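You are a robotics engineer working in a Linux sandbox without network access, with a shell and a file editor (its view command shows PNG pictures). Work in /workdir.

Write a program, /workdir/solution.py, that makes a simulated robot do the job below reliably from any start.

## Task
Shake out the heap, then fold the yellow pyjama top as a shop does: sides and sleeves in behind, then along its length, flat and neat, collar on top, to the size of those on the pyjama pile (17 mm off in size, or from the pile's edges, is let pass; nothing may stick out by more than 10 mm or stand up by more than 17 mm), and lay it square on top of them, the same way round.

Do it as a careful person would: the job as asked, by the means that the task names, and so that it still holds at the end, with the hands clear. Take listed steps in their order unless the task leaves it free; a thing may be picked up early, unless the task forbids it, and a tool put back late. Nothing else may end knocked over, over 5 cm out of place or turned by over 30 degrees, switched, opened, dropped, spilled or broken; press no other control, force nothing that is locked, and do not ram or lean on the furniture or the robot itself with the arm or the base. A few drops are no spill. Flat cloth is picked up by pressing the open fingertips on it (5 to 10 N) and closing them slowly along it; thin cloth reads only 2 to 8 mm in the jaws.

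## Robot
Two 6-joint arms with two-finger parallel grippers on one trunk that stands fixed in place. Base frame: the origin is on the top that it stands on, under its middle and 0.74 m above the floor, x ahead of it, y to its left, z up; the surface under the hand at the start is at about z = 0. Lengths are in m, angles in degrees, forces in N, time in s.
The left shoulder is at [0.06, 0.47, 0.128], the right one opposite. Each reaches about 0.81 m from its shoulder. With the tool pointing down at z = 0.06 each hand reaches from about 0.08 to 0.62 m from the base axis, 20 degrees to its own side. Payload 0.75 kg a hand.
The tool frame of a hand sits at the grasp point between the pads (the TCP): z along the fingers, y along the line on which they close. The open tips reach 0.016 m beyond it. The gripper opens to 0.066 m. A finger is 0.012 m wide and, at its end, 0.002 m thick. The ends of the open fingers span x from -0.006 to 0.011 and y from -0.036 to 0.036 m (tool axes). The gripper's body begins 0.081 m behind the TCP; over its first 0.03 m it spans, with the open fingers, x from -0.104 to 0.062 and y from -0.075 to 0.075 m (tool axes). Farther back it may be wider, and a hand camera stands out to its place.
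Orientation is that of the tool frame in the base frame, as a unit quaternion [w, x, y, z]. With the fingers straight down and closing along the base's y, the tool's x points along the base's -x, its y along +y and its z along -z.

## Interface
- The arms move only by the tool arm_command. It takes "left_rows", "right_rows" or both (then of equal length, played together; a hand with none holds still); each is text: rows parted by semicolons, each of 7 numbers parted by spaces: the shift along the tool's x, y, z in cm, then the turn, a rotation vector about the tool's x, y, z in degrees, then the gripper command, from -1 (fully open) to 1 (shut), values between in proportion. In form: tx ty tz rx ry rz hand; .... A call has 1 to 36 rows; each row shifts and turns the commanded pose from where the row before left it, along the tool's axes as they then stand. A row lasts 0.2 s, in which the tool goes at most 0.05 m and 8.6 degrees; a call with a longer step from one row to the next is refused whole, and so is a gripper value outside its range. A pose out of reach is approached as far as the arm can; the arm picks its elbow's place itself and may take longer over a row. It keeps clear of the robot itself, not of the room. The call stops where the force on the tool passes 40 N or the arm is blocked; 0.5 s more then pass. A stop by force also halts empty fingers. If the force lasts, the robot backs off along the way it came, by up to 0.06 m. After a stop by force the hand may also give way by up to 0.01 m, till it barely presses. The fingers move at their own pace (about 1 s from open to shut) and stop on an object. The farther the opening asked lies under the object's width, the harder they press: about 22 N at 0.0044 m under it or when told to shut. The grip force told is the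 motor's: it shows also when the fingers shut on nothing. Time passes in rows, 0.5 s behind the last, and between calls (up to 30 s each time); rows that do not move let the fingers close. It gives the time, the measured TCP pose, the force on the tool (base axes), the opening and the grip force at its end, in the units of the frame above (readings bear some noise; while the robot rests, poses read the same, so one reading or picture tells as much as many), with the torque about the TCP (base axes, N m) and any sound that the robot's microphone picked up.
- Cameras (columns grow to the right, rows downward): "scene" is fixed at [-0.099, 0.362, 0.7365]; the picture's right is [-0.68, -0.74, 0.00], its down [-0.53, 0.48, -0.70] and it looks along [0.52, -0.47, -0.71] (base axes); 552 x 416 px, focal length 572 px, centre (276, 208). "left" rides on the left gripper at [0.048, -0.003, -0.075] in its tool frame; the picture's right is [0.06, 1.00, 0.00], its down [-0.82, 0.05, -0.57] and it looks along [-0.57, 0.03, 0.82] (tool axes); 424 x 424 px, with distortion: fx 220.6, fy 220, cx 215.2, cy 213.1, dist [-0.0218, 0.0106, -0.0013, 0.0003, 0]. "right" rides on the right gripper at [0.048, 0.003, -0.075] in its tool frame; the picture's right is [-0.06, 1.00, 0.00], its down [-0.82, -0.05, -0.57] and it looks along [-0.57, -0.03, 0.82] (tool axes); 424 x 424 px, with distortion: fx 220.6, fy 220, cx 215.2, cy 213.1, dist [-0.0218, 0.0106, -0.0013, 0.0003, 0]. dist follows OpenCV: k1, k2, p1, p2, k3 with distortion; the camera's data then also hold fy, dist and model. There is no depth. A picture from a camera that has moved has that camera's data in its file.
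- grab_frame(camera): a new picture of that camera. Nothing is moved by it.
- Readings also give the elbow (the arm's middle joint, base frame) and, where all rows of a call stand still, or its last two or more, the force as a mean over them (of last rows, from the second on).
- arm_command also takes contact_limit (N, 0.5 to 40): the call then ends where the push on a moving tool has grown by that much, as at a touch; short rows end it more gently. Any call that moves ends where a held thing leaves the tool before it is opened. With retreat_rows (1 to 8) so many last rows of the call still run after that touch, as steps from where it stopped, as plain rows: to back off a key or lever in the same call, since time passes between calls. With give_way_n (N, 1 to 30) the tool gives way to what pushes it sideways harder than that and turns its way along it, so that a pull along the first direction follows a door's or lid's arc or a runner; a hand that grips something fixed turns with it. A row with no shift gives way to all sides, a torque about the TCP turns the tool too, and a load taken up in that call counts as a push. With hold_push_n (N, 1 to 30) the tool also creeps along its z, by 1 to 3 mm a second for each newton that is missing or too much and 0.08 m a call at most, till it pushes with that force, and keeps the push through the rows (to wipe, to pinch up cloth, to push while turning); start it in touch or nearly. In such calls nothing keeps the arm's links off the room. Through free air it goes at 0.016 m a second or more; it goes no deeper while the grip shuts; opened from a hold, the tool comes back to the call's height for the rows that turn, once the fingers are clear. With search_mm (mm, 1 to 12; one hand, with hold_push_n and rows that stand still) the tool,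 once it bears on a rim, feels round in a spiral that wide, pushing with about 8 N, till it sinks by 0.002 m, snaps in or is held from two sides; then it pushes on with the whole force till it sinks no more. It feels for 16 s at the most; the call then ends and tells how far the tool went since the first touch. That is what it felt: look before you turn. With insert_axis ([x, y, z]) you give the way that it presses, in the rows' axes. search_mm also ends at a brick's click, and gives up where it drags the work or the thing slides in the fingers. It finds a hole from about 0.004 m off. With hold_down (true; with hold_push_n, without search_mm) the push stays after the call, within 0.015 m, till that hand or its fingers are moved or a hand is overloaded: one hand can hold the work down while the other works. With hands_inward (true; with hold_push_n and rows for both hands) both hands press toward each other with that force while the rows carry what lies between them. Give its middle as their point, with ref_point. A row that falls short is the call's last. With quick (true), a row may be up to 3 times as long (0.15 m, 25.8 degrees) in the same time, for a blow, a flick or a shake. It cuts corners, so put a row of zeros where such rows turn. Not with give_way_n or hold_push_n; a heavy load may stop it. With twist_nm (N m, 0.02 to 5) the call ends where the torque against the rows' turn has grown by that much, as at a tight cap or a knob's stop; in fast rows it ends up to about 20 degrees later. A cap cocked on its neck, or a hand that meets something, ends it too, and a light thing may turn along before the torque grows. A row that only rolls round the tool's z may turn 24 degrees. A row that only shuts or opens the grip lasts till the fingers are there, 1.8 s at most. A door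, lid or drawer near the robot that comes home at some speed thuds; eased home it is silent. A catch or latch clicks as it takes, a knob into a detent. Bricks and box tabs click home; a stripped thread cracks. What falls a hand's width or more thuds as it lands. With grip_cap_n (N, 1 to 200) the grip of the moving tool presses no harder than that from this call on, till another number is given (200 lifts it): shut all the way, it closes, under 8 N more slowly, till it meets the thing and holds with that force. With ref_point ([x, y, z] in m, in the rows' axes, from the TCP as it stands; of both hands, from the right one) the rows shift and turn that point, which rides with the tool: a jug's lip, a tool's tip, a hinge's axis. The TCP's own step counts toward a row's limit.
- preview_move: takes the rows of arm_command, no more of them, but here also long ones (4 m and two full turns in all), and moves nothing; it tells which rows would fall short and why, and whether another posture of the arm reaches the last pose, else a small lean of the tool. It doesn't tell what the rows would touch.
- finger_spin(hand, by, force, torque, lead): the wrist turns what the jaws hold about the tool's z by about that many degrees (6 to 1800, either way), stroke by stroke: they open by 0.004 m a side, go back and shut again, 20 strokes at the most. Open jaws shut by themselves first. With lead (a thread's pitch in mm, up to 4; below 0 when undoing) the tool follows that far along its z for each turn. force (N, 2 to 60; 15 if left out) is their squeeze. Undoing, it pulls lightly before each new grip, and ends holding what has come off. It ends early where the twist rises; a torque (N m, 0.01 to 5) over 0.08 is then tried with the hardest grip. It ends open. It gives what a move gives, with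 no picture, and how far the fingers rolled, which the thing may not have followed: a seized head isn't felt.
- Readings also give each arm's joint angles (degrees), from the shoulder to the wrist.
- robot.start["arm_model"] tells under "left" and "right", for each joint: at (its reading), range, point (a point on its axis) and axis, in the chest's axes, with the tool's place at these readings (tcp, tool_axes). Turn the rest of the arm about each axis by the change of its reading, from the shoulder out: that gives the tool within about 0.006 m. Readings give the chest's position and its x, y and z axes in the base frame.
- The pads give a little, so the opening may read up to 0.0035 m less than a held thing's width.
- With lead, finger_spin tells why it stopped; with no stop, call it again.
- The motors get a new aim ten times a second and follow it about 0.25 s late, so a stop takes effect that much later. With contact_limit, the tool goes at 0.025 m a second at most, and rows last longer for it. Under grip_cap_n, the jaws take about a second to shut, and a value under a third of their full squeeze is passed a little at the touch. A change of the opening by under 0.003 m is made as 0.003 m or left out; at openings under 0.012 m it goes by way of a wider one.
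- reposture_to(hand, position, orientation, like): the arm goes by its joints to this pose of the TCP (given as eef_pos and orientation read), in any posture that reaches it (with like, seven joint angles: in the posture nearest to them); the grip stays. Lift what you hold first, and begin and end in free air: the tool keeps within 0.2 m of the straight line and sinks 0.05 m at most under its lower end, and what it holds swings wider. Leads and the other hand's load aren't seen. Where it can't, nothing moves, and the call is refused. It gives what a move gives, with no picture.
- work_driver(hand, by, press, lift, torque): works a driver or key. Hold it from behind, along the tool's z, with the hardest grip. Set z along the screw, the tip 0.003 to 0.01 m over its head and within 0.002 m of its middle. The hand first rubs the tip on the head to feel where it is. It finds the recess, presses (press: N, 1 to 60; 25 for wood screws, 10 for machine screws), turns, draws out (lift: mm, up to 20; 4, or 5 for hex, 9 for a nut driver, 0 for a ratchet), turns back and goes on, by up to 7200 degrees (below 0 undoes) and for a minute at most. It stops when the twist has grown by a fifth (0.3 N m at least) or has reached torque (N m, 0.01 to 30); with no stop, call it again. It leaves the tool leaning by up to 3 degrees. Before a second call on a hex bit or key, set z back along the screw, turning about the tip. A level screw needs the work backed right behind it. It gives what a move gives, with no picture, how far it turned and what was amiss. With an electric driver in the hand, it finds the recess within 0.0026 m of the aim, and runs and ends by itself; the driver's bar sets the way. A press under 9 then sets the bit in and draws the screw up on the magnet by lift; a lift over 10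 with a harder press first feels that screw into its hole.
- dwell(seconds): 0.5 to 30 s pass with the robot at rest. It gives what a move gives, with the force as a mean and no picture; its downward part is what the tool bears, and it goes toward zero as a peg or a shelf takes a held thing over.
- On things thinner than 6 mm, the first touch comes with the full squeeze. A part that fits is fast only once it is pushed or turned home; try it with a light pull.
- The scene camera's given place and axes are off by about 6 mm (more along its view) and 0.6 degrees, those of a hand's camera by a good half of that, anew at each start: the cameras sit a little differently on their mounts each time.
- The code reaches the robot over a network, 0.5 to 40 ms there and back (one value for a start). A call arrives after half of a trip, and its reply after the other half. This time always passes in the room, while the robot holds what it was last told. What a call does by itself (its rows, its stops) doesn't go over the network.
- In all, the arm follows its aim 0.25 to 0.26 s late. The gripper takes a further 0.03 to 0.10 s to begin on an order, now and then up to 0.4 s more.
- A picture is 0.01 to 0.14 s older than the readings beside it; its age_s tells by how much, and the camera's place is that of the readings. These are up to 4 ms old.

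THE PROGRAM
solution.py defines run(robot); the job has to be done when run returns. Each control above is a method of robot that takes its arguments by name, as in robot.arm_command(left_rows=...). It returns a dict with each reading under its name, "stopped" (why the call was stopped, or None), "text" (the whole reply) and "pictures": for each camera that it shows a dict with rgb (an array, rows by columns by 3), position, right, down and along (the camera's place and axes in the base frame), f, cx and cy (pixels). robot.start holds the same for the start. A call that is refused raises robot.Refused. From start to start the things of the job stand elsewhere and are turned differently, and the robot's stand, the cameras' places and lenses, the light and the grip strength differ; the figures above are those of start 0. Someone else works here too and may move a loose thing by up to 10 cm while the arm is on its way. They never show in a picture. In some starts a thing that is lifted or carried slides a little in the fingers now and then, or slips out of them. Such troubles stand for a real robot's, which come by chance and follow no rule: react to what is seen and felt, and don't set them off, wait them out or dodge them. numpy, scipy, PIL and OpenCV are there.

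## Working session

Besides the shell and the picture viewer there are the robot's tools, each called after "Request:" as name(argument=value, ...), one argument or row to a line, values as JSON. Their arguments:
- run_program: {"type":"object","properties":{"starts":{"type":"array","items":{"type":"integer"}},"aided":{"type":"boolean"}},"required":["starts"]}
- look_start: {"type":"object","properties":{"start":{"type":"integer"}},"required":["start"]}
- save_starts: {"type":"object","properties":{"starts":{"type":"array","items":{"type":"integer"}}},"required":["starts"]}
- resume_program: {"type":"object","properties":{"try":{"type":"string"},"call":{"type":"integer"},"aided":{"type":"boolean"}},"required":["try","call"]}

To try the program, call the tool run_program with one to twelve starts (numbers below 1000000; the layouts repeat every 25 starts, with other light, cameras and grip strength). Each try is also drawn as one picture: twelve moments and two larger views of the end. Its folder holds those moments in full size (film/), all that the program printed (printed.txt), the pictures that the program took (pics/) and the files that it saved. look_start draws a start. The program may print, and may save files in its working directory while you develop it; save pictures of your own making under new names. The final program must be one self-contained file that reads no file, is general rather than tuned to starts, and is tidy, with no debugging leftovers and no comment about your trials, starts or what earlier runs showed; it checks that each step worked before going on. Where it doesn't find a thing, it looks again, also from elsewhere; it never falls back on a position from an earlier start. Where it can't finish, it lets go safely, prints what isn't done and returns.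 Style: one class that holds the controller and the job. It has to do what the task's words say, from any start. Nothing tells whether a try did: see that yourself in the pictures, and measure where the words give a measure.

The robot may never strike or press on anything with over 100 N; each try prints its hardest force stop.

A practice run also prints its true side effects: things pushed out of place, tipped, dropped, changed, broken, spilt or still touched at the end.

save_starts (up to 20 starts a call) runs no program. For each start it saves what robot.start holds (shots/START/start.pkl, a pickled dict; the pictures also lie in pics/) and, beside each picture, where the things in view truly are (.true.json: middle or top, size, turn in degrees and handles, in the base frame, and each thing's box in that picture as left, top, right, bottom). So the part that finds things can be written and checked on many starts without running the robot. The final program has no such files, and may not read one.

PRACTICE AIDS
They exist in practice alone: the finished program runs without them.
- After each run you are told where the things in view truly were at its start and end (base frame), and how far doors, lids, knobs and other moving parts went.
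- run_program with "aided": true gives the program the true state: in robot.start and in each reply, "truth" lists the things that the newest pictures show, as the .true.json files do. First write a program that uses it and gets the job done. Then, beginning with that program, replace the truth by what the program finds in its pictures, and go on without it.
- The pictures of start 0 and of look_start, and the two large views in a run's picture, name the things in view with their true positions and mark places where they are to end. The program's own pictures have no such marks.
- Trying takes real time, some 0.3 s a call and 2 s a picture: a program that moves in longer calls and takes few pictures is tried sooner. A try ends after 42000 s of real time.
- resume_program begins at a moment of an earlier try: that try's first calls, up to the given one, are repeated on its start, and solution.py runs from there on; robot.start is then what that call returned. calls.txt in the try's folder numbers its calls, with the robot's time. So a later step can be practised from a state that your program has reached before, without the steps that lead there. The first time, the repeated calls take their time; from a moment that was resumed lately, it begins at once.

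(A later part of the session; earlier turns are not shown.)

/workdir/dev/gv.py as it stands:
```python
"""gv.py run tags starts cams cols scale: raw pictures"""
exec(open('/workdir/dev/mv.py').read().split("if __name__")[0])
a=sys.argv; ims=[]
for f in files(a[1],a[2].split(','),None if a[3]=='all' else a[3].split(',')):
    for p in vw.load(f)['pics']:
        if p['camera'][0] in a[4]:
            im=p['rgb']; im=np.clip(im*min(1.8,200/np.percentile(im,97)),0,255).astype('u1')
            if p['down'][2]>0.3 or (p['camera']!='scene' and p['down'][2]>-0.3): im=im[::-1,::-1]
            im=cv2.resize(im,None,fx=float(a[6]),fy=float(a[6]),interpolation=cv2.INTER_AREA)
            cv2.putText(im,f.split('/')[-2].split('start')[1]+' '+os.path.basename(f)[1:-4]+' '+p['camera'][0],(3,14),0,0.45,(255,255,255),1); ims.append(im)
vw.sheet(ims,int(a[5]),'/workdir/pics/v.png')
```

View /workdir/pics/v.png

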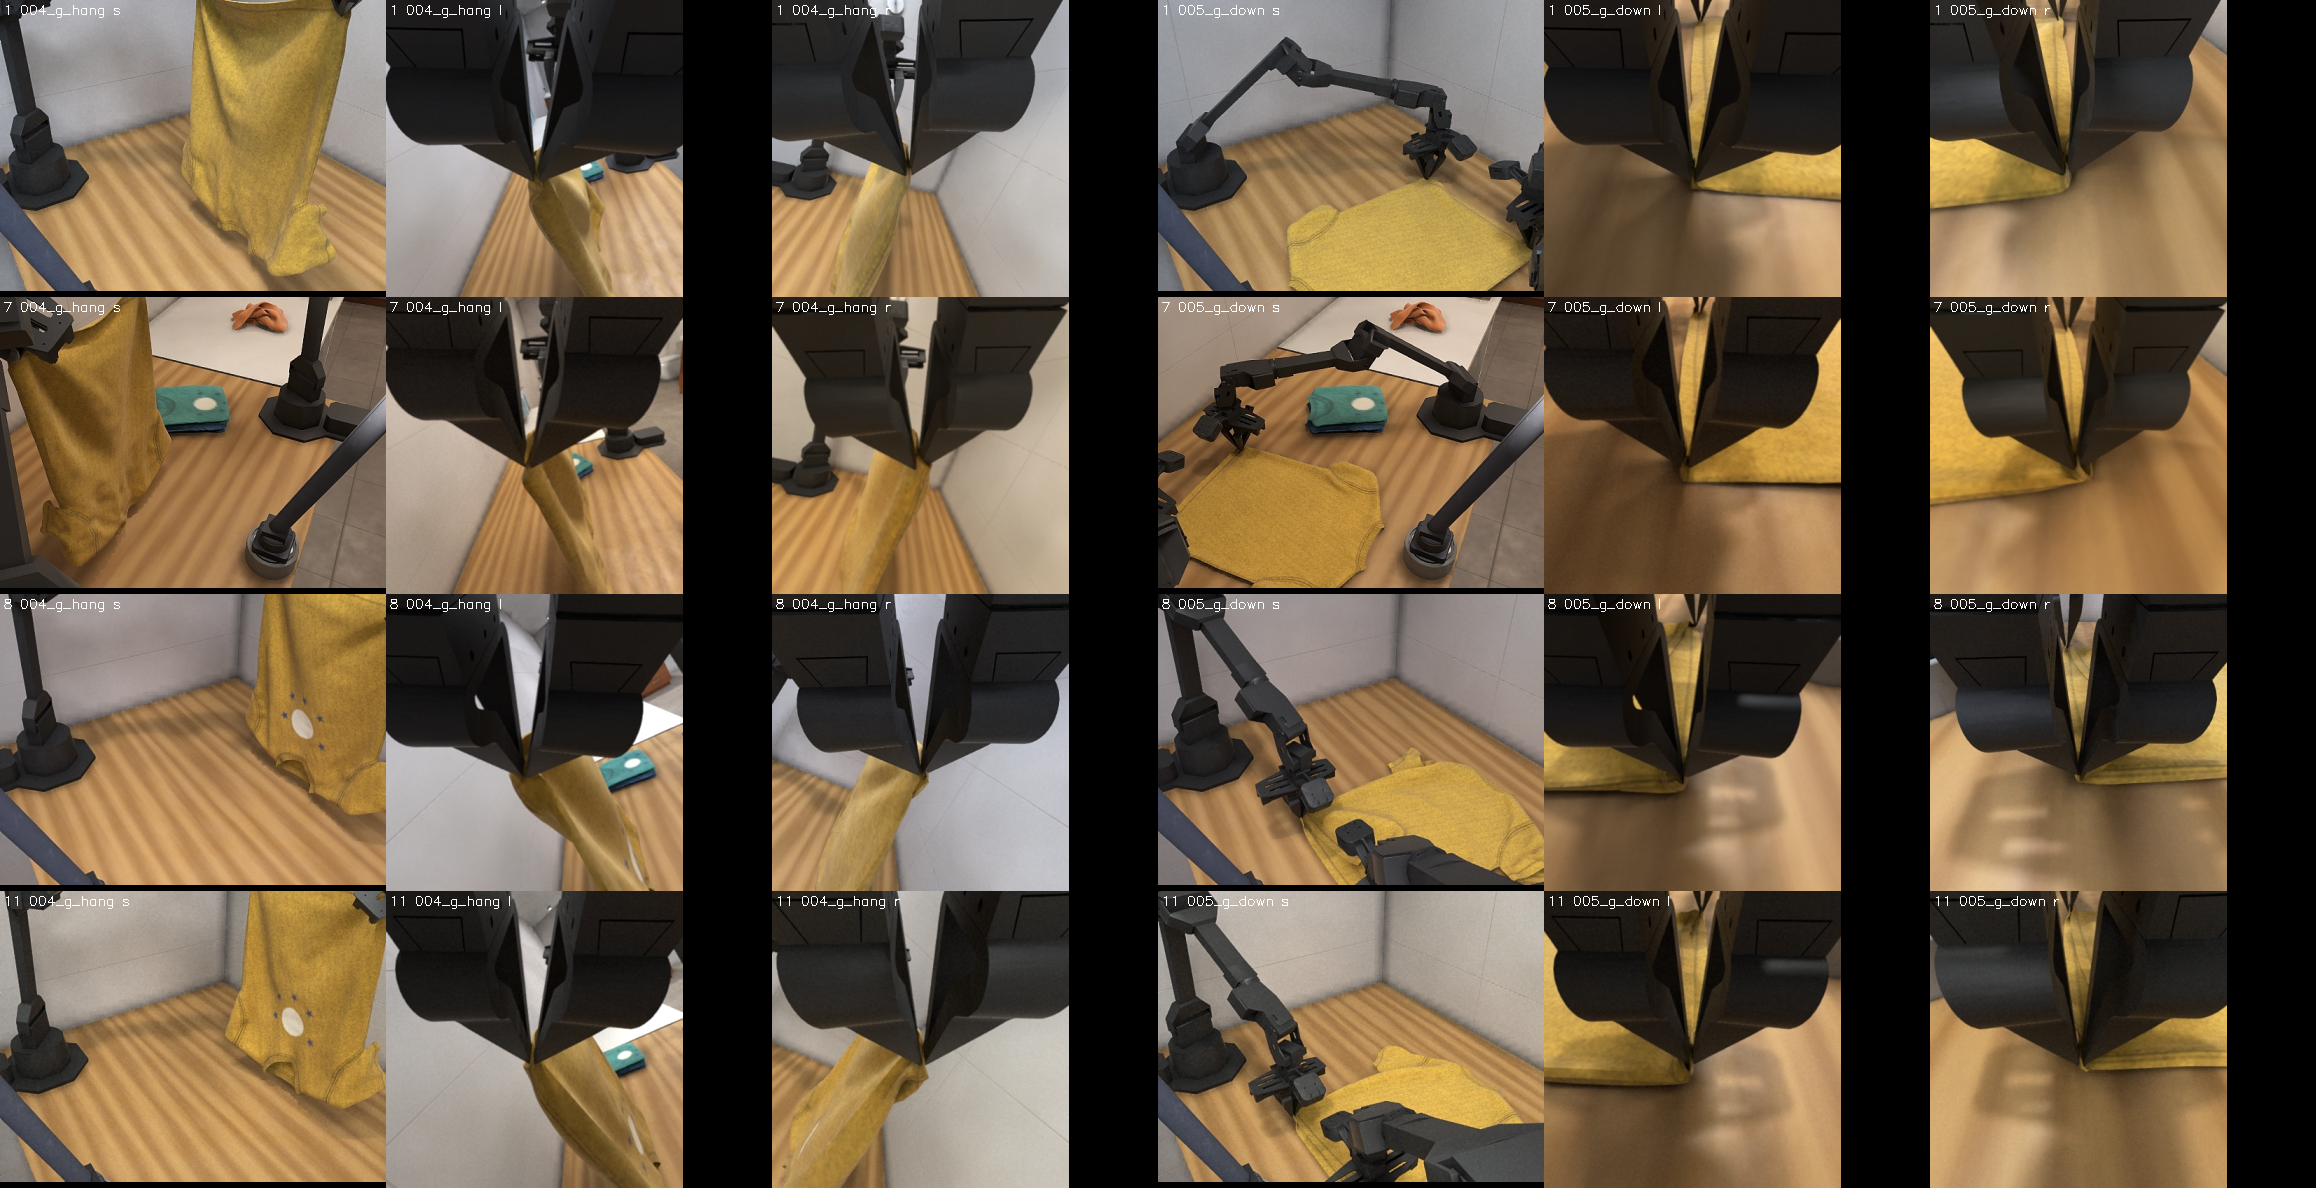

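```bash
cd /workdir; python3 dev/gv.py 009 g_s_held,g_s_put,g_s_free,g_c_held,g_c_put,g_c_free 9,11 s 5 0.7; cp pics/v.png pics/a.png; python3 dev/mv.py 009 lay1,side1 0,1,2,3,6,8,9,11 5 1.1; cut -c1-220 runs/009_start11/log.txt | tail -n +45 | grep -v KEEP
```

```text
[85.7 357 #75]    5 {'quick': True} l [0.376 0.261 0.452] e[-4.  1.  2.] F[-4.8, -0.1, -5.9] g0.0053 r [ 0.38  -0.179  0.445] e[-0.  0. -5.] F[2.9, 3.9, 4.4] g0.0043 
[89.9 401 #76]    18  l [0.216 0.258 0.025] e[ 6. -2.  4.] F[0.3, -0.2, 2.1] g0.005 r [ 0.213 -0.176  0.024] e[3. 4. 4.] F[0.6, 1.9, 1.3] g0.0041 
[91.8 411 #77]    5  l [0.209 0.291 0.132] e[-1.  1. -7.] F[0.5, -0.5, -3.0] g0.035 r [ 0.208 -0.21   0.13 ] e[ -2.  -0. -10.] F[-0.1, 0.7, -1.5] g0.0351 
[96.2 413 #78]    19  l [0.239 0.218 0.378] e[-1.  3. -1.] F[-2.2, 2.8, -3.5] g0.0659 r [ 0.235 -0.147  0.375] e[-3. -3. -1.] F[-2.1, -3.9, -4.4] g0.0659 
[97.6 415 #81]    4  l [0.391 0.205 0.386] e[-4.  2. -0.] F[-3.8, 2.3, -4.1] g0.0659 r [ 0.375 -0.139  0.379] e[-6. -4. -1.] F[-3.6, -3.9, -3.7] g0.0659 
[97.6 415 #83] end {'middle': array([0.4775, 0.0344, 0.    ]), 'heading': -179.64631293730622, 'width': 0.31875925798277477, 'fit': 0.942715} 0.0015719999999999998
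[100.5 417 #84]    8  l [0.473 0.177 0.136] e[1. 1. 6.] F[0.7, 0.5, 1.6] g0.04 r [ 0.472 -0.107  0.13 ] e[-1.  0. -0.] F[-5.5, -5.2, -2.5] g0.04 
[101.8 420 #85]    4  l [0.475 0.175 0.008] e[ 3. -1.  5.] F[0.6, -0.8, 2.6] g0.04 r [ 0.474 -0.104  0.008] e[0. 2. 4.] F[0.1, 0.9, 1.9] g0.04 
[104.4 442 #86]    10 {'hold_push_n': 7.0} l [0.459 0.174 0.007] e[ 7. -2.  4.] F[5.4, -1.1, 7.3] g0.0018 r [ 0.457 -0.106  0.007] e[3. 1. 4.] F[6.7, 4.5, 7.6] g0.002 
[107.2 463 #87]    11  l [0.449 0.171 0.483] e[-1.  4.  3.] F[-3.7, 2.5, -5.9] g0.0017 r [ 0.452 -0.113  0.469] e[  2.   4. -10.] F[-0.2, -0.5, -3.1] g0.0015 
[109.0 474 #91]    5 {'quick': True} l [0.447 0.169 0.482] e[-3.  2.  2.] F[-2.1, 0.0, -1.4] g0.0017 r [ 0.449 -0.114  0.477] e[-1.  2. -3.] F[2.5, 3.0, 4.1] g0.0015 
[114.6 511 #92]    25  l [0.166 0.164 0.016] e[ 6. -2.  7.] F[0.3, -1.4, 1.7] g0.0017 r [ 0.163 -0.114  0.016] e[3. 2. 8.] F[-0.1, -0.1, 1.1] g0.0015 
[116.7 526 #96]    5  l [0.142 0.168 0.12 ] e[ 2.  1. -8.] F[-0.1, -0.9, -2.5] g0.0347 r [ 0.139 -0.117  0.119] e[-1. -0. -9.] F[-0.1, -0.4, -1.4] g0.0346 
[118.6 527 #97]    7  l [0.238 0.216 0.382] e[-2.  1.  3.] F[-1.5, 3.0, -3.6] g0.0657 
[120.6 528 #98]    7  r [ 0.235 -0.147  0.379] e[-3. -2.  3.] F[-1.4, -3.9, -3.7] g0.0657 
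[122.2 529 #101]    4  l [0.393 0.203 0.389] e[-2.  1.  3.] F[-4.2, 2.5, -4.9] g0.0657 r [ 0.379 -0.137  0.383] e[-2. -3.  3.] F[1.4, 0.2, 1.7] g0.0657 
[122.2 530 #103] end {'middle': array([0.1535, 0.0314, 0.    ]), 'heading': -0.47634823122291436, 'width': 0.311348642549324, 'fit': 0.9985093, 'length': 0.445818302791468} 0.0
[124.0 531 #104]    5  l [0.334 0.32  0.326] e[ 6.  1. -2.] F[3.6, -0.3, 1.8] g0.0657 r [ 0.333 -0.32   0.326] e[ 4. -0. -3.] F[3.4, -0.6, 1.3] g0.0657 
[124.0 531 #104] cuff [0.3296 0.2234] [0.3358 0.225 ]
[125.9 532 #105]    7  l [0.475 0.253 0.134] e[-2.  1.  5.] F[-4.3, 2.0, -0.7] g0.0398 
[127.3 535 #106]    4  l [0.48  0.25  0.012] e[ 3. -2.  9.] F[-0.1, -0.8, 1.3] g0.0398 
[129.8 555 #107]    10 {'hold_push_n': 7.0} l [0.481 0.232 0.007] e[ 4. -0.  4.] F[-4.1, 4.5, 6.7] g0.0041 
[132.3 575 #111]    9  l [0.479 0.019 0.012] e[ 4. -1.  0.] F[0.0, -0.1, 1.9] g0.0027 
[134.4 594 #115]    5  l [0.477 0.011 0.101] e[  3.   1. -30.] F[-0.2, 0.5, -2.8] g0.0346 
[137.1 596 #119]    8  l [0.18  0.183 0.123] e[ 5. -2. -7.] F[1.5, -2.6, 0.3] g0.0396 
[138.4 597 #120]    4  l [0.18  0.181 0.005] e[ 5. -3.  1.] F[-0.4, 0.0, 0.7] g0.0396 
[141.0 599 #121]    10 {'hold_push_n': 7.0} l [0.179 0.166 0.003] e[ 4.  2. -0.] F[-1.0, 5.4, 4.8] g0.0 
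[141.0 599 #124] Traceback (most recent call last):
  File "solution.py", line 898, in run
    job.work()
    ~~~~~~~~^^
  File "solution.py", line 837, in work
    self.fold_side(end, side)
    ~~~~~~~~~~~~~~^^^^^^^^^^^
  File "solution.py", line 754, in fold_side
    R = self.flip_point(hand, end, length, aside, side, part)
  File "solution.py", line 737, in flip_point
    self.glance("missed"); raise RuntimeError("NOT HELD")
                           ^^^^^^^^^^^^^^^^^^^^^^^^^^^^^^
RuntimeError: NOT HELD
```

View /workdir/pics/a.png

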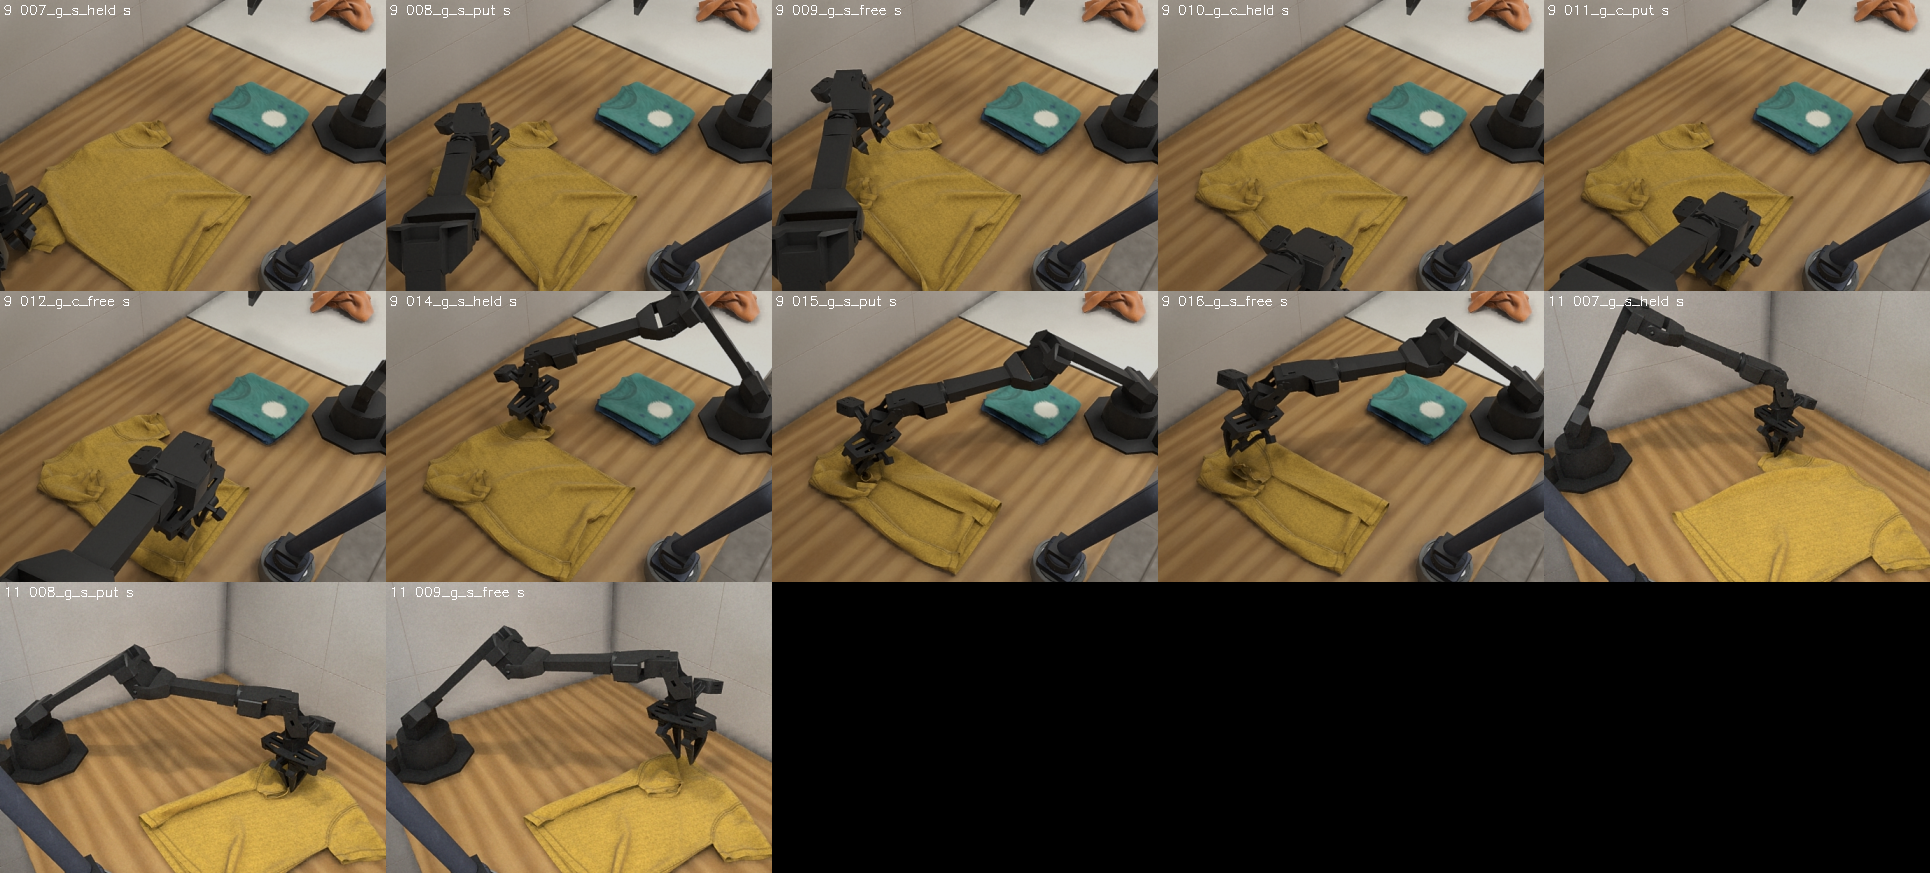

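View /workdir/pics/v.png

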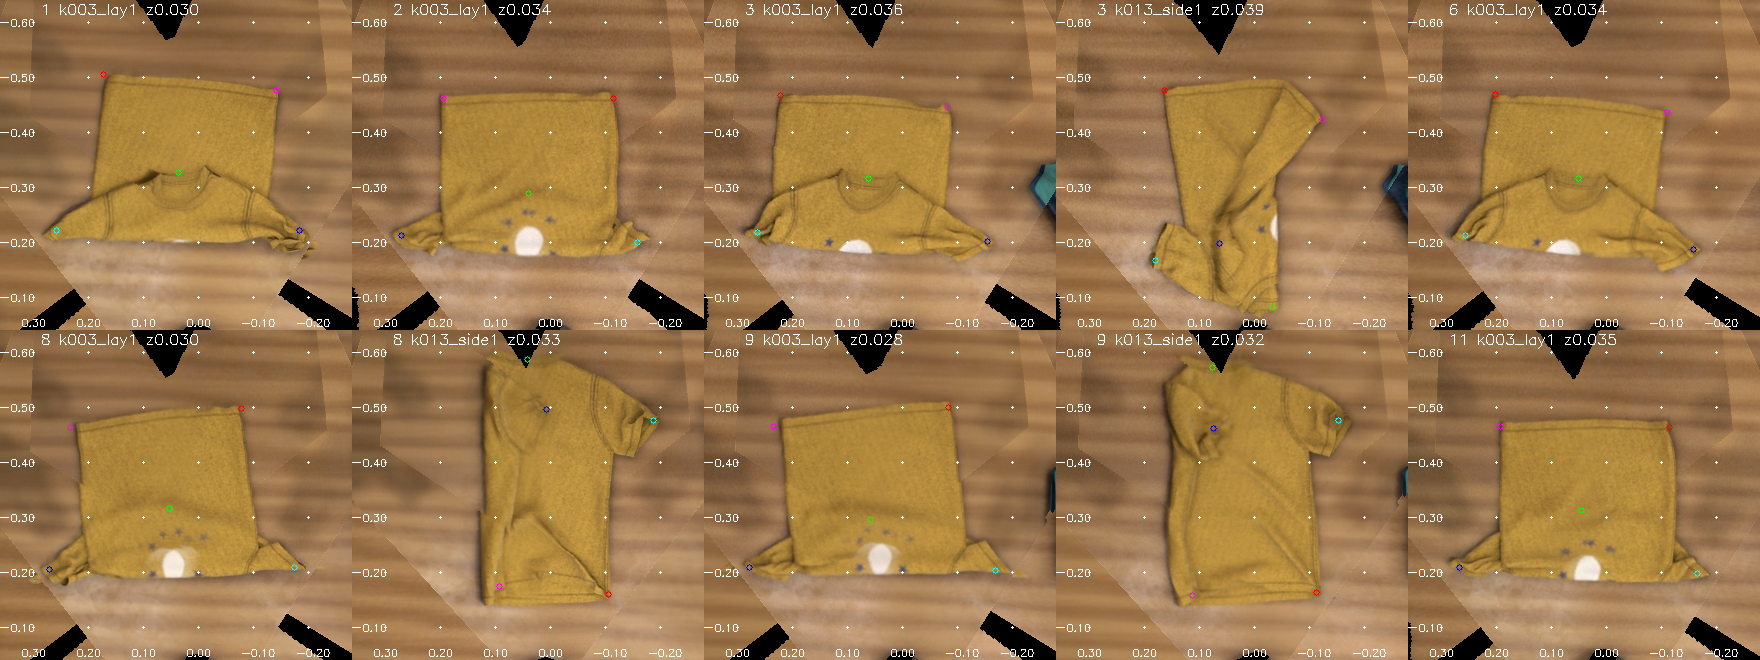

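```bash
cd /workdir; ls; ls dev; wc -l dev/*.py; cat dev/mk
```

```text
dev
pics
runs
shots
solution.py
start0
ba.py
ba2.py
ba3.py
core_arm.py
core_cam.py
core_head.py
core_see.py
devrun.py
e1.py
e2.py
e3.py
e4.py
fake.py
fake2.py
gv.py
lib0.py
mk
mv.py
tl.py
v1.py
vw.py
x1.py
   40 dev/ba.py
   36 dev/ba2.py
   53 dev/ba3.py
  195 dev/core_arm.py
   90 dev/core_cam.py
  218 dev/core_head.py
  163 dev/core_see.py
   55 dev/devrun.py
   16 dev/e1.py
   37 dev/e2.py
   41 dev/e3.py
   59 dev/e4.py
   24 dev/fake.py
   64 dev/fake2.py
   11 dev/gv.py
  197 dev/lib0.py
   20 dev/mv.py
   26 dev/tl.py
    4 dev/v1.py
   47 dev/vw.py
  180 dev/x1.py
 1576 total
#!/bin/bash
cd /workdir/dev; cat core_head.py core_cam.py core_see.py core_arm.py "$@" > ../solution.py
```

```bash
cd /workdir; cat dev/core_head.py dev/core_cam.py
```

```text
"""Shakes out a crumpled pyjama top, folds it as a shop does and lays it on the pile."""
import itertools
import math

import cv2
import numpy as np
from scipy.ndimage import map_coordinates
from scipy.optimize import least_squares
from scipy.spatial.transform import Rotation

cv2.setNumThreads(1)

HANDS = ("left", "right")
SIDE = {"left": 1.0, "right": -1.0}
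UP = np.array([0.0, 0.0, 1.0])

# The arms: link lengths, the kink of the upper arm, joint ranges.
SHOULDER = {"left": np.array([0.06, 0.47, 0.128]), "right": np.array([0.06, -0.47, 0.128])}
UPPER_ARM, FOREARM, WRIST, KINK = 0.3059, 0.30, 0.20, 11.31
JOINT_LOW = np.array([-175.0, -104.0, 2.0, -175.0, 8.0, -175.0])
JOINT_HIGH = np.array([175.0, 70.0, 178.0, 175.0, 126.0, 175.0])
JOINT_SIGN = {"left": np.array([-1, 1, 1, -1, 1, -1]), "right": np.ones(6)}
TIP, FULL_OPENING, PRESS = 0.016, 0.066, 7.0
# Boxes (x, y and z ranges in tool axes) that enclose fingers, rail, camera mount and wrist.
GRIPPER = np.array([[(-0.012, 0.012), (-0.04, 0.04), (-0.08, 0.0)],
                    [(-0.035, 0.062), (-0.075, 0.075), (-0.112, -0.078)],
                    [(-0.125, 0.03), (-0.035, 0.035), (-0.17, -0.08)],
                    [(-0.04, 0.04), (-0.04, 0.04), (-0.24, -0.11)]])
GRIPPER_POINTS = np.vstack([np.stack(np.meshgrid(*(np.linspace(*r, n) for r, n in zip(box, (4, 4, 3)))), -1).reshape(-1, 3)
                            for box in GRIPPER])

# The workplace: walls ahead and on the left, the camera mast at the origin.
WALL_X, WALL_Y, ELBOW_LIMIT, MAST_RADIUS = 0.735, 0.60, 0.515, 0.055


# The plan view of the table: rows run along x, columns along y.
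CELL, PLAN_CORNER, PLAN_SHAPE = 0.002, np.array([-0.04, -0.60]), (388, 600)


def vec(*values):
    return np.array(values, float)


def unit(v):
    return np.asarray(v, float) / (np.linalg.norm(v) + 1e-12)


def heading_of(v):
    return math.degrees(math.atan2(v[1], v[0]))


def along(heading):
    return vec(math.cos(math.radians(heading)), math.sin(math.radians(heading)), 0.0)


def wrapped(degrees):
    return (degrees + 180.0) % 360.0 - 180.0


def turn(axis, degrees):
    return cv2.Rodrigues(unit(axis) * math.radians(degrees))[0]


def rotvec(R):
    return Rotation.from_matrix(R).as_rotvec()


def tool_axes(yaw, lean=0.0, toward=None):
    """Fingers down, closing across `yaw`, then leant so that they point toward a heading."""
    down = turn(UP, yaw) @ np.diag([-1.0, 1.0, -1.0])
    return turn(along((yaw if toward is None else toward) - 90.0), lean) @ down


def outward(hand, p):
    """Heading from the hand's shoulder to a point."""
    return heading_of(np.asarray(p)[:2] - SHOULDER[hand][:2])


def forward_kinematics(hand, q):
    """TCP, tool axes, and a point and the direction of every joint's axis."""
    ahead, across = along(q[0]), along(q[0] + 90.0)
    upper, fore = math.radians(q[1] + KINK), math.radians(q[1] + q[2])
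    elbow = SHOULDER[hand] + UPPER_ARM * (math.sin(upper) * ahead + math.cos(upper) * UP)
    forearm = math.sin(fore) * ahead + math.cos(fore) * UP
    wrist = elbow + FOREARM * forearm
    rolled = tool_axes(q[0], 180.0 - q[1] - q[2]) @ turn(UP, q[3])
    R = rolled @ turn((0, 1, 0), q[4]) @ turn(UP, q[5])
    points = np.array([SHOULDER[hand], SHOULDER[hand], elbow, wrist, wrist, wrist])
    return wrist + WRIST * R[:, 2], R, points, np.array([UP, across, across, forearm, rolled[:, 1], R[:, 2]])


def inverse_kinematics(hand, p, R):
    """Joint angles for a pose, or None where the arm is too short."""
    w = p - WRIST * R[:, 2] - SHOULDER[hand]
    d = np.linalg.norm(w)
    if not 0.1 < d < UPPER_ARM + FOREARM - 1e-4:
        return None
    upper = math.degrees(math.atan2(math.hypot(w[0], w[1]), w[2])
                         - math.acos((UPPER_ARM ** 2 + d * d - FOREARM ** 2) / (2 * UPPER_ARM * d)))
    bend = 180.0 - math.degrees(math.acos((UPPER_ARM ** 2 + FOREARM ** 2 - d * d) / (2 * UPPER_ARM * FOREARM)))
    M = tool_axes(heading_of(w), 180.0 - upper - bend).T @ R
    wrist = np.degrees([math.atan2(M[1, 2], M[0, 2]), math.acos(np.clip(M[2, 2], -1, 1)), math.atan2(M[2, 1], -M[2, 0])])
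    return vec(heading_of(w), upper - KINK, bend + KINK, *wrist)


def elbow_y(hand, q):
    return SHOULDER[hand][1] + UPPER_ARM * math.sin(math.radians(q[1] + KINK)) * math.sin(math.radians(q[0]))


def off_the_wall(hand, q):
    """Joint angles with the upper arm brought forward until the elbow clears the wall."""
    while elbow_y(hand, q) > ELBOW_LIMIT and q[1] < -KINK:
        q = q + (0, 1, -1, 0, 0, 0)
    return q


def feasible(hand, p, R, margin=1.0):
    """Whether the arm reaches the pose with room at its joints, clear of walls, mast and table."""
    q = inverse_kinematics(hand, p, R)
    if q is None or q[2] < KINK + 12 + 8 * margin or abs(q[3]) > 120:
        return False
    if np.any(q < JOINT_LOW + 4 + 3 * margin) or np.any(q > JOINT_HIGH - 4 - 3 * margin):
        return False
    if elbow_y(hand, q) > ELBOW_LIMIT - 0.008 * margin:
        return False
    body = GRIPPER_POINTS @ R.T + p
    low = body[body[:, 2] < 0.16]
    return (body[:, 0].max() < WALL_X - 0.015 and body[:, 1].max() < WALL_Y - 0.02 and body[48:, 2].min() > 0.012
            and np.all(np.hypot(low[:, 0], low[:, 1]) > MAST_RADIUS + 0.01))


def leant_into_reach(hand, p, R, margin=1.0):
    """The orientation nearest to R, leaning along the arm, in which the hand reaches p."""
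    axis = along(outward(hand, p) - 90.0)
    for lean in sorted(range(-60, 101, 2), key=abs):
        leant = turn(axis, lean) @ R
        if feasible(hand, p, leant, margin):
            return leant
    raise RuntimeError(f"the {hand} hand cannot reach {np.round(p, 2)}")


def clearance(pose_a, pose_b):
    """Distance between two grippers."""
    nearest = np.inf
    for (p, R), (q, S) in ((pose_a, pose_b), (pose_b, pose_a)):
        local = ((GRIPPER_POINTS @ R.T + p - q) @ S)[:, None]
        outside = np.maximum(0.0, np.maximum(GRIPPER[:, :, 0] - local, local - GRIPPER[:, :, 1]))
        nearest = min(nearest, np.linalg.norm(outside, axis=2).min())
    return nearest


def between(pose_a, pose_b, share):
    return (pose_a[0] + share * (pose_b[0] - pose_a[0]),
            pose_a[1] @ cv2.Rodrigues(share * rotvec(pose_a[1].T @ pose_b[1]))[0])


def rows_between(pose_a, pose_b, pace, degrees):
    return max(1, math.ceil(np.linalg.norm(pose_b[0] - pose_a[0]) / pace),
               math.ceil(np.degrees(np.linalg.norm(rotvec(pose_a[1].T @ pose_b[1]))) / degrees))


def reaching(hand, tips, R):
    """The TCP pose that puts the fingertips at a point, leaning from R no more than the arm needs."""
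    for _ in range(2):
        R = leant_into_reach(hand, tips - TIP * R[:, 2], R)
    return tips - TIP * R[:, 2], R


def pinch_axes(spots):
    """For each hand's (spot, heading of closing), the least leaning axes that keep both fingertips level and the hands apart."""
    choices = []
    for hand, (spot, heading) in spots.items():
        options = []
        for yaw in (heading - 90.0, heading + 90.0):
            for lean in range(-50, 51, 5):
                R = tool_axes(yaw, lean)
                p = spot - TIP * R[:, 2]
                if feasible(hand, p, R) and feasible(hand, p + 0.05 * UP, R):
                    options.append((abs(lean) + 0.2 * abs(inverse_kinematics(hand, p, R)[5]), p, R))
        choices.append(options)
    for choice in sorted(itertools.product(*choices), key=lambda choice: sum(option[0] for option in choice)):
        if len(choice) == 1 or clearance(choice[0][1:], choice[1][1:]) > 0.03:
            return {hand: option[2] for hand, option in zip(spots, choice)}
    raise RuntimeError("the cloth lies where the hands cannot pinch it")


def looking_at(hand, p, target, tilt=6.0, roll=0.0):
    """Tool axes that point the fingers from p at a target, rolled about them and tilted back."""
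    z = unit(target - p)
    x = -along(outward(hand, p))
    x = unit(x - z * (x @ z))
    return np.stack([x, np.cross(z, x), z], 1) @ turn(UP, roll) @ turn((0, 1, 0), tilt)


def view_pose(hand, p, target):
    """A pose at or near p from which the hand's camera has a target in its free view."""
    for _ in range(60):
        R = looking_at(hand, p, target)
        if feasible(hand, p, R):
            return p, R
        p = p + 0.01 * unit(vec(0.16, 0.34 * SIDE[hand], 0.3) - p)
    raise RuntimeError(f"the {hand} hand cannot look at {np.round(target, 2)}")


def bearing_views(hand, skip, count=13):
    """Poses that look at the table from places, tilts and rolls which differ widely."""
    poses = []
    for k in itertools.count(500 * skip):
        ahead, aside, high, tilt, roll = (0.5 + k * np.sqrt([2, 3, 5, 7, 11])) % 1
        target = vec(0.3, 0.04, 0.03) if hand == "left" or len(poses) % 2 else vec(0.38, -0.3, 0.0)
        p = vec(0.18 + 0.36 * ahead, SIDE[hand] * (0.42 * aside - 0.05), 0.2 + 0.22 * high)
        R = looking_at(hand, p, target, 25 * tilt - 3, 160 * roll - 80)
        if R[2, 2] < -0.6 and feasible(hand, p, R, 2):
            poses.append((roll, (p, R)))
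        if len(poses) == count:
            return [pose for _, pose in sorted(poses, key=lambda item: item[0])]


def camera_axes(picture):
    u, _, v = np.linalg.svd(np.stack([picture["right"], picture["down"], picture["along"]], 1))
    return u @ v


def lens(picture):
    K = np.array([[picture["f"], 0, picture["cx"]], [0, picture.get("fy", picture["f"]), picture["cy"]], [0, 0, 1]], float)
    return K, np.asarray(picture.get("dist", np.zeros(5)), float)


def sight_rays(picture, pixels):
    """Unit directions, in the camera's axes, of pixels."""
    flat = cv2.undistortPoints(np.asarray(pixels, float).reshape(-1, 1, 2), *lens(picture)).reshape(-1, 2)
    rays = np.c_[flat, np.ones(len(flat))]
    return rays / np.linalg.norm(rays, axis=1, keepdims=True)


def finger_mask(picture):
    """The pixels that the open fingers hide in a hand camera's picture."""
    mask = np.zeros(picture["rgb"].shape[:2], np.uint8)
    if "dist" in picture:
        cv2.fillPoly(mask, [np.array([(160, 150), (0, 188), (0, 424), (80, 424), (165, 195)]),
                            np.array([(278, 150), (424, 188), (424, 424), (345, 424), (275, 195)])], 1)
    return mask


def features(picture):
    """Sight rays and descriptors of the picture's distinct spots, the black robot left out."""
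    rgb = picture["rgb"]
    value = cv2.GaussianBlur(rgb.max(2), (0, 0), 2)
    hidden = cv2.dilate((value < 0.42 * np.median(value)).astype(np.uint8), np.ones((7, 7), np.uint8)) | finger_mask(picture)
    spots, described = cv2.SIFT_create(700, contrastThreshold=0.012).detectAndCompute(
        cv2.cvtColor(rgb, cv2.COLOR_RGB2GRAY), 255 * (1 - hidden))
    if len(spots) < 2:
        return np.zeros((0, 3)), np.zeros((0, 128), np.float32)
    return sight_rays(picture, [s.pt for s in spots]), np.sqrt(described / (described.sum(1, keepdims=True) + 1e-9))


def corrected_camera(picture, errors):
    """Place and axes of a camera, given the errors of its mount and of its arm's joint readings."""
    position, axes = np.asarray(picture["position"], float), picture["axes"]
    mount_turn = cv2.Rodrigues(errors[6:9])[0]
    if picture["camera"] == "scene":
        return position + errors[9:], mount_turn @ axes
    p, R = forward_kinematics(picture["camera"], picture["joints"])[:2]
    q, S = forward_kinematics(picture["camera"], picture["joints"] + np.degrees(errors[:6]))[:2]
    return q + S @ (R.T @ (position - p) + errors[9:]), S @ mount_turn @ R.T @ axes


def calibrate(pictures):
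    """Errors of joints and mounts that make the sight rays to matching spots meet; and the rays that do, per camera."""
    found = [features(picture) for picture in pictures]
    matcher, pairs = cv2.BFMatcher(), []
    for i, (rays_i, described_i) in enumerate(found):
        for j, (rays_j, described_j) in enumerate(found[:i]):
            if min(len(rays_i), len(rays_j)) < 2 or np.linalg.norm(pictures[i]["position"] - pictures[j]["position"]) < 0.02:
                continue
            good = [m for m, second in matcher.knnMatch(described_i, described_j, k=2) if m.distance < 0.78 * second.distance]
            if len(good) >= 6:
                pairs += [(i, j, *rays_i[m.queryIdx], *rays_j[m.trainIdx]) for m in good]
    if not pairs:
        raise RuntimeError("the cameras show nothing to take their bearings from")
    pairs = np.array(pairs)
    first, second = pairs[:, 0].astype(int), pairs[:, 1].astype(int)
    cameras = HANDS + ("scene",)
    owner = np.array([cameras.index(picture["camera"]) for picture in pictures])
    arm_spread = [0.02, 0.01, 0.01] + [0.06] * 3 + [0.005] * 3 + [0.003] * 3
    spread = np.array(arm_spread * 2 + [1e-6] * 6 + [0.008] * 3 + [0.006] * 3)

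    def misses(x):
        placed = [corrected_camera(picture, x.reshape(3, 12)[k]) for picture, k in zip(pictures, owner)]
        positions, axes = np.array([c[0] for c in placed]), np.array([c[1] for c in placed])
        a = np.einsum("nij,nj->ni", axes[first], pairs[:, 2:5])
        b = np.einsum("nij,nj->ni", axes[second], pairs[:, 5:8])
        base = positions[first] - positions[second]
        normal_a, normal_b = np.cross(base, a), np.cross(base, b)
        return (a * normal_b).sum(1) / np.sqrt((normal_a ** 2).sum(1) + (normal_b ** 2).sum(1) + 1e-12)

    x = np.zeros(len(spread))
    for scale in [0.06] * 3 + [0.03] * 3 + [0.012] * 3 + [0.006] * 3 + [0.003] * 5:
        miss = misses(x)
        weight = 0.3 / scale ** 2 / (1 + (miss / scale) ** 2) ** 2
        slopes = np.stack([(misses(x + 1e-6 * step) - miss) / 1e-6 for step in np.eye(len(x))], 1)
        x -= np.linalg.solve(slopes.T @ (slopes * weight[:, None]) + np.diag(spread ** -2.0),
                             slopes.T @ (weight * miss) + x / spread ** 2)
    meet = np.abs(misses(x)) < 0.004
    support = {camera: int(np.sum(meet & ((owner[first] == k) | (owner[second] == k)))) for k, camera in enumerate(cameras)}
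    return dict(zip(cameras, x.reshape(3, 12))), support
```

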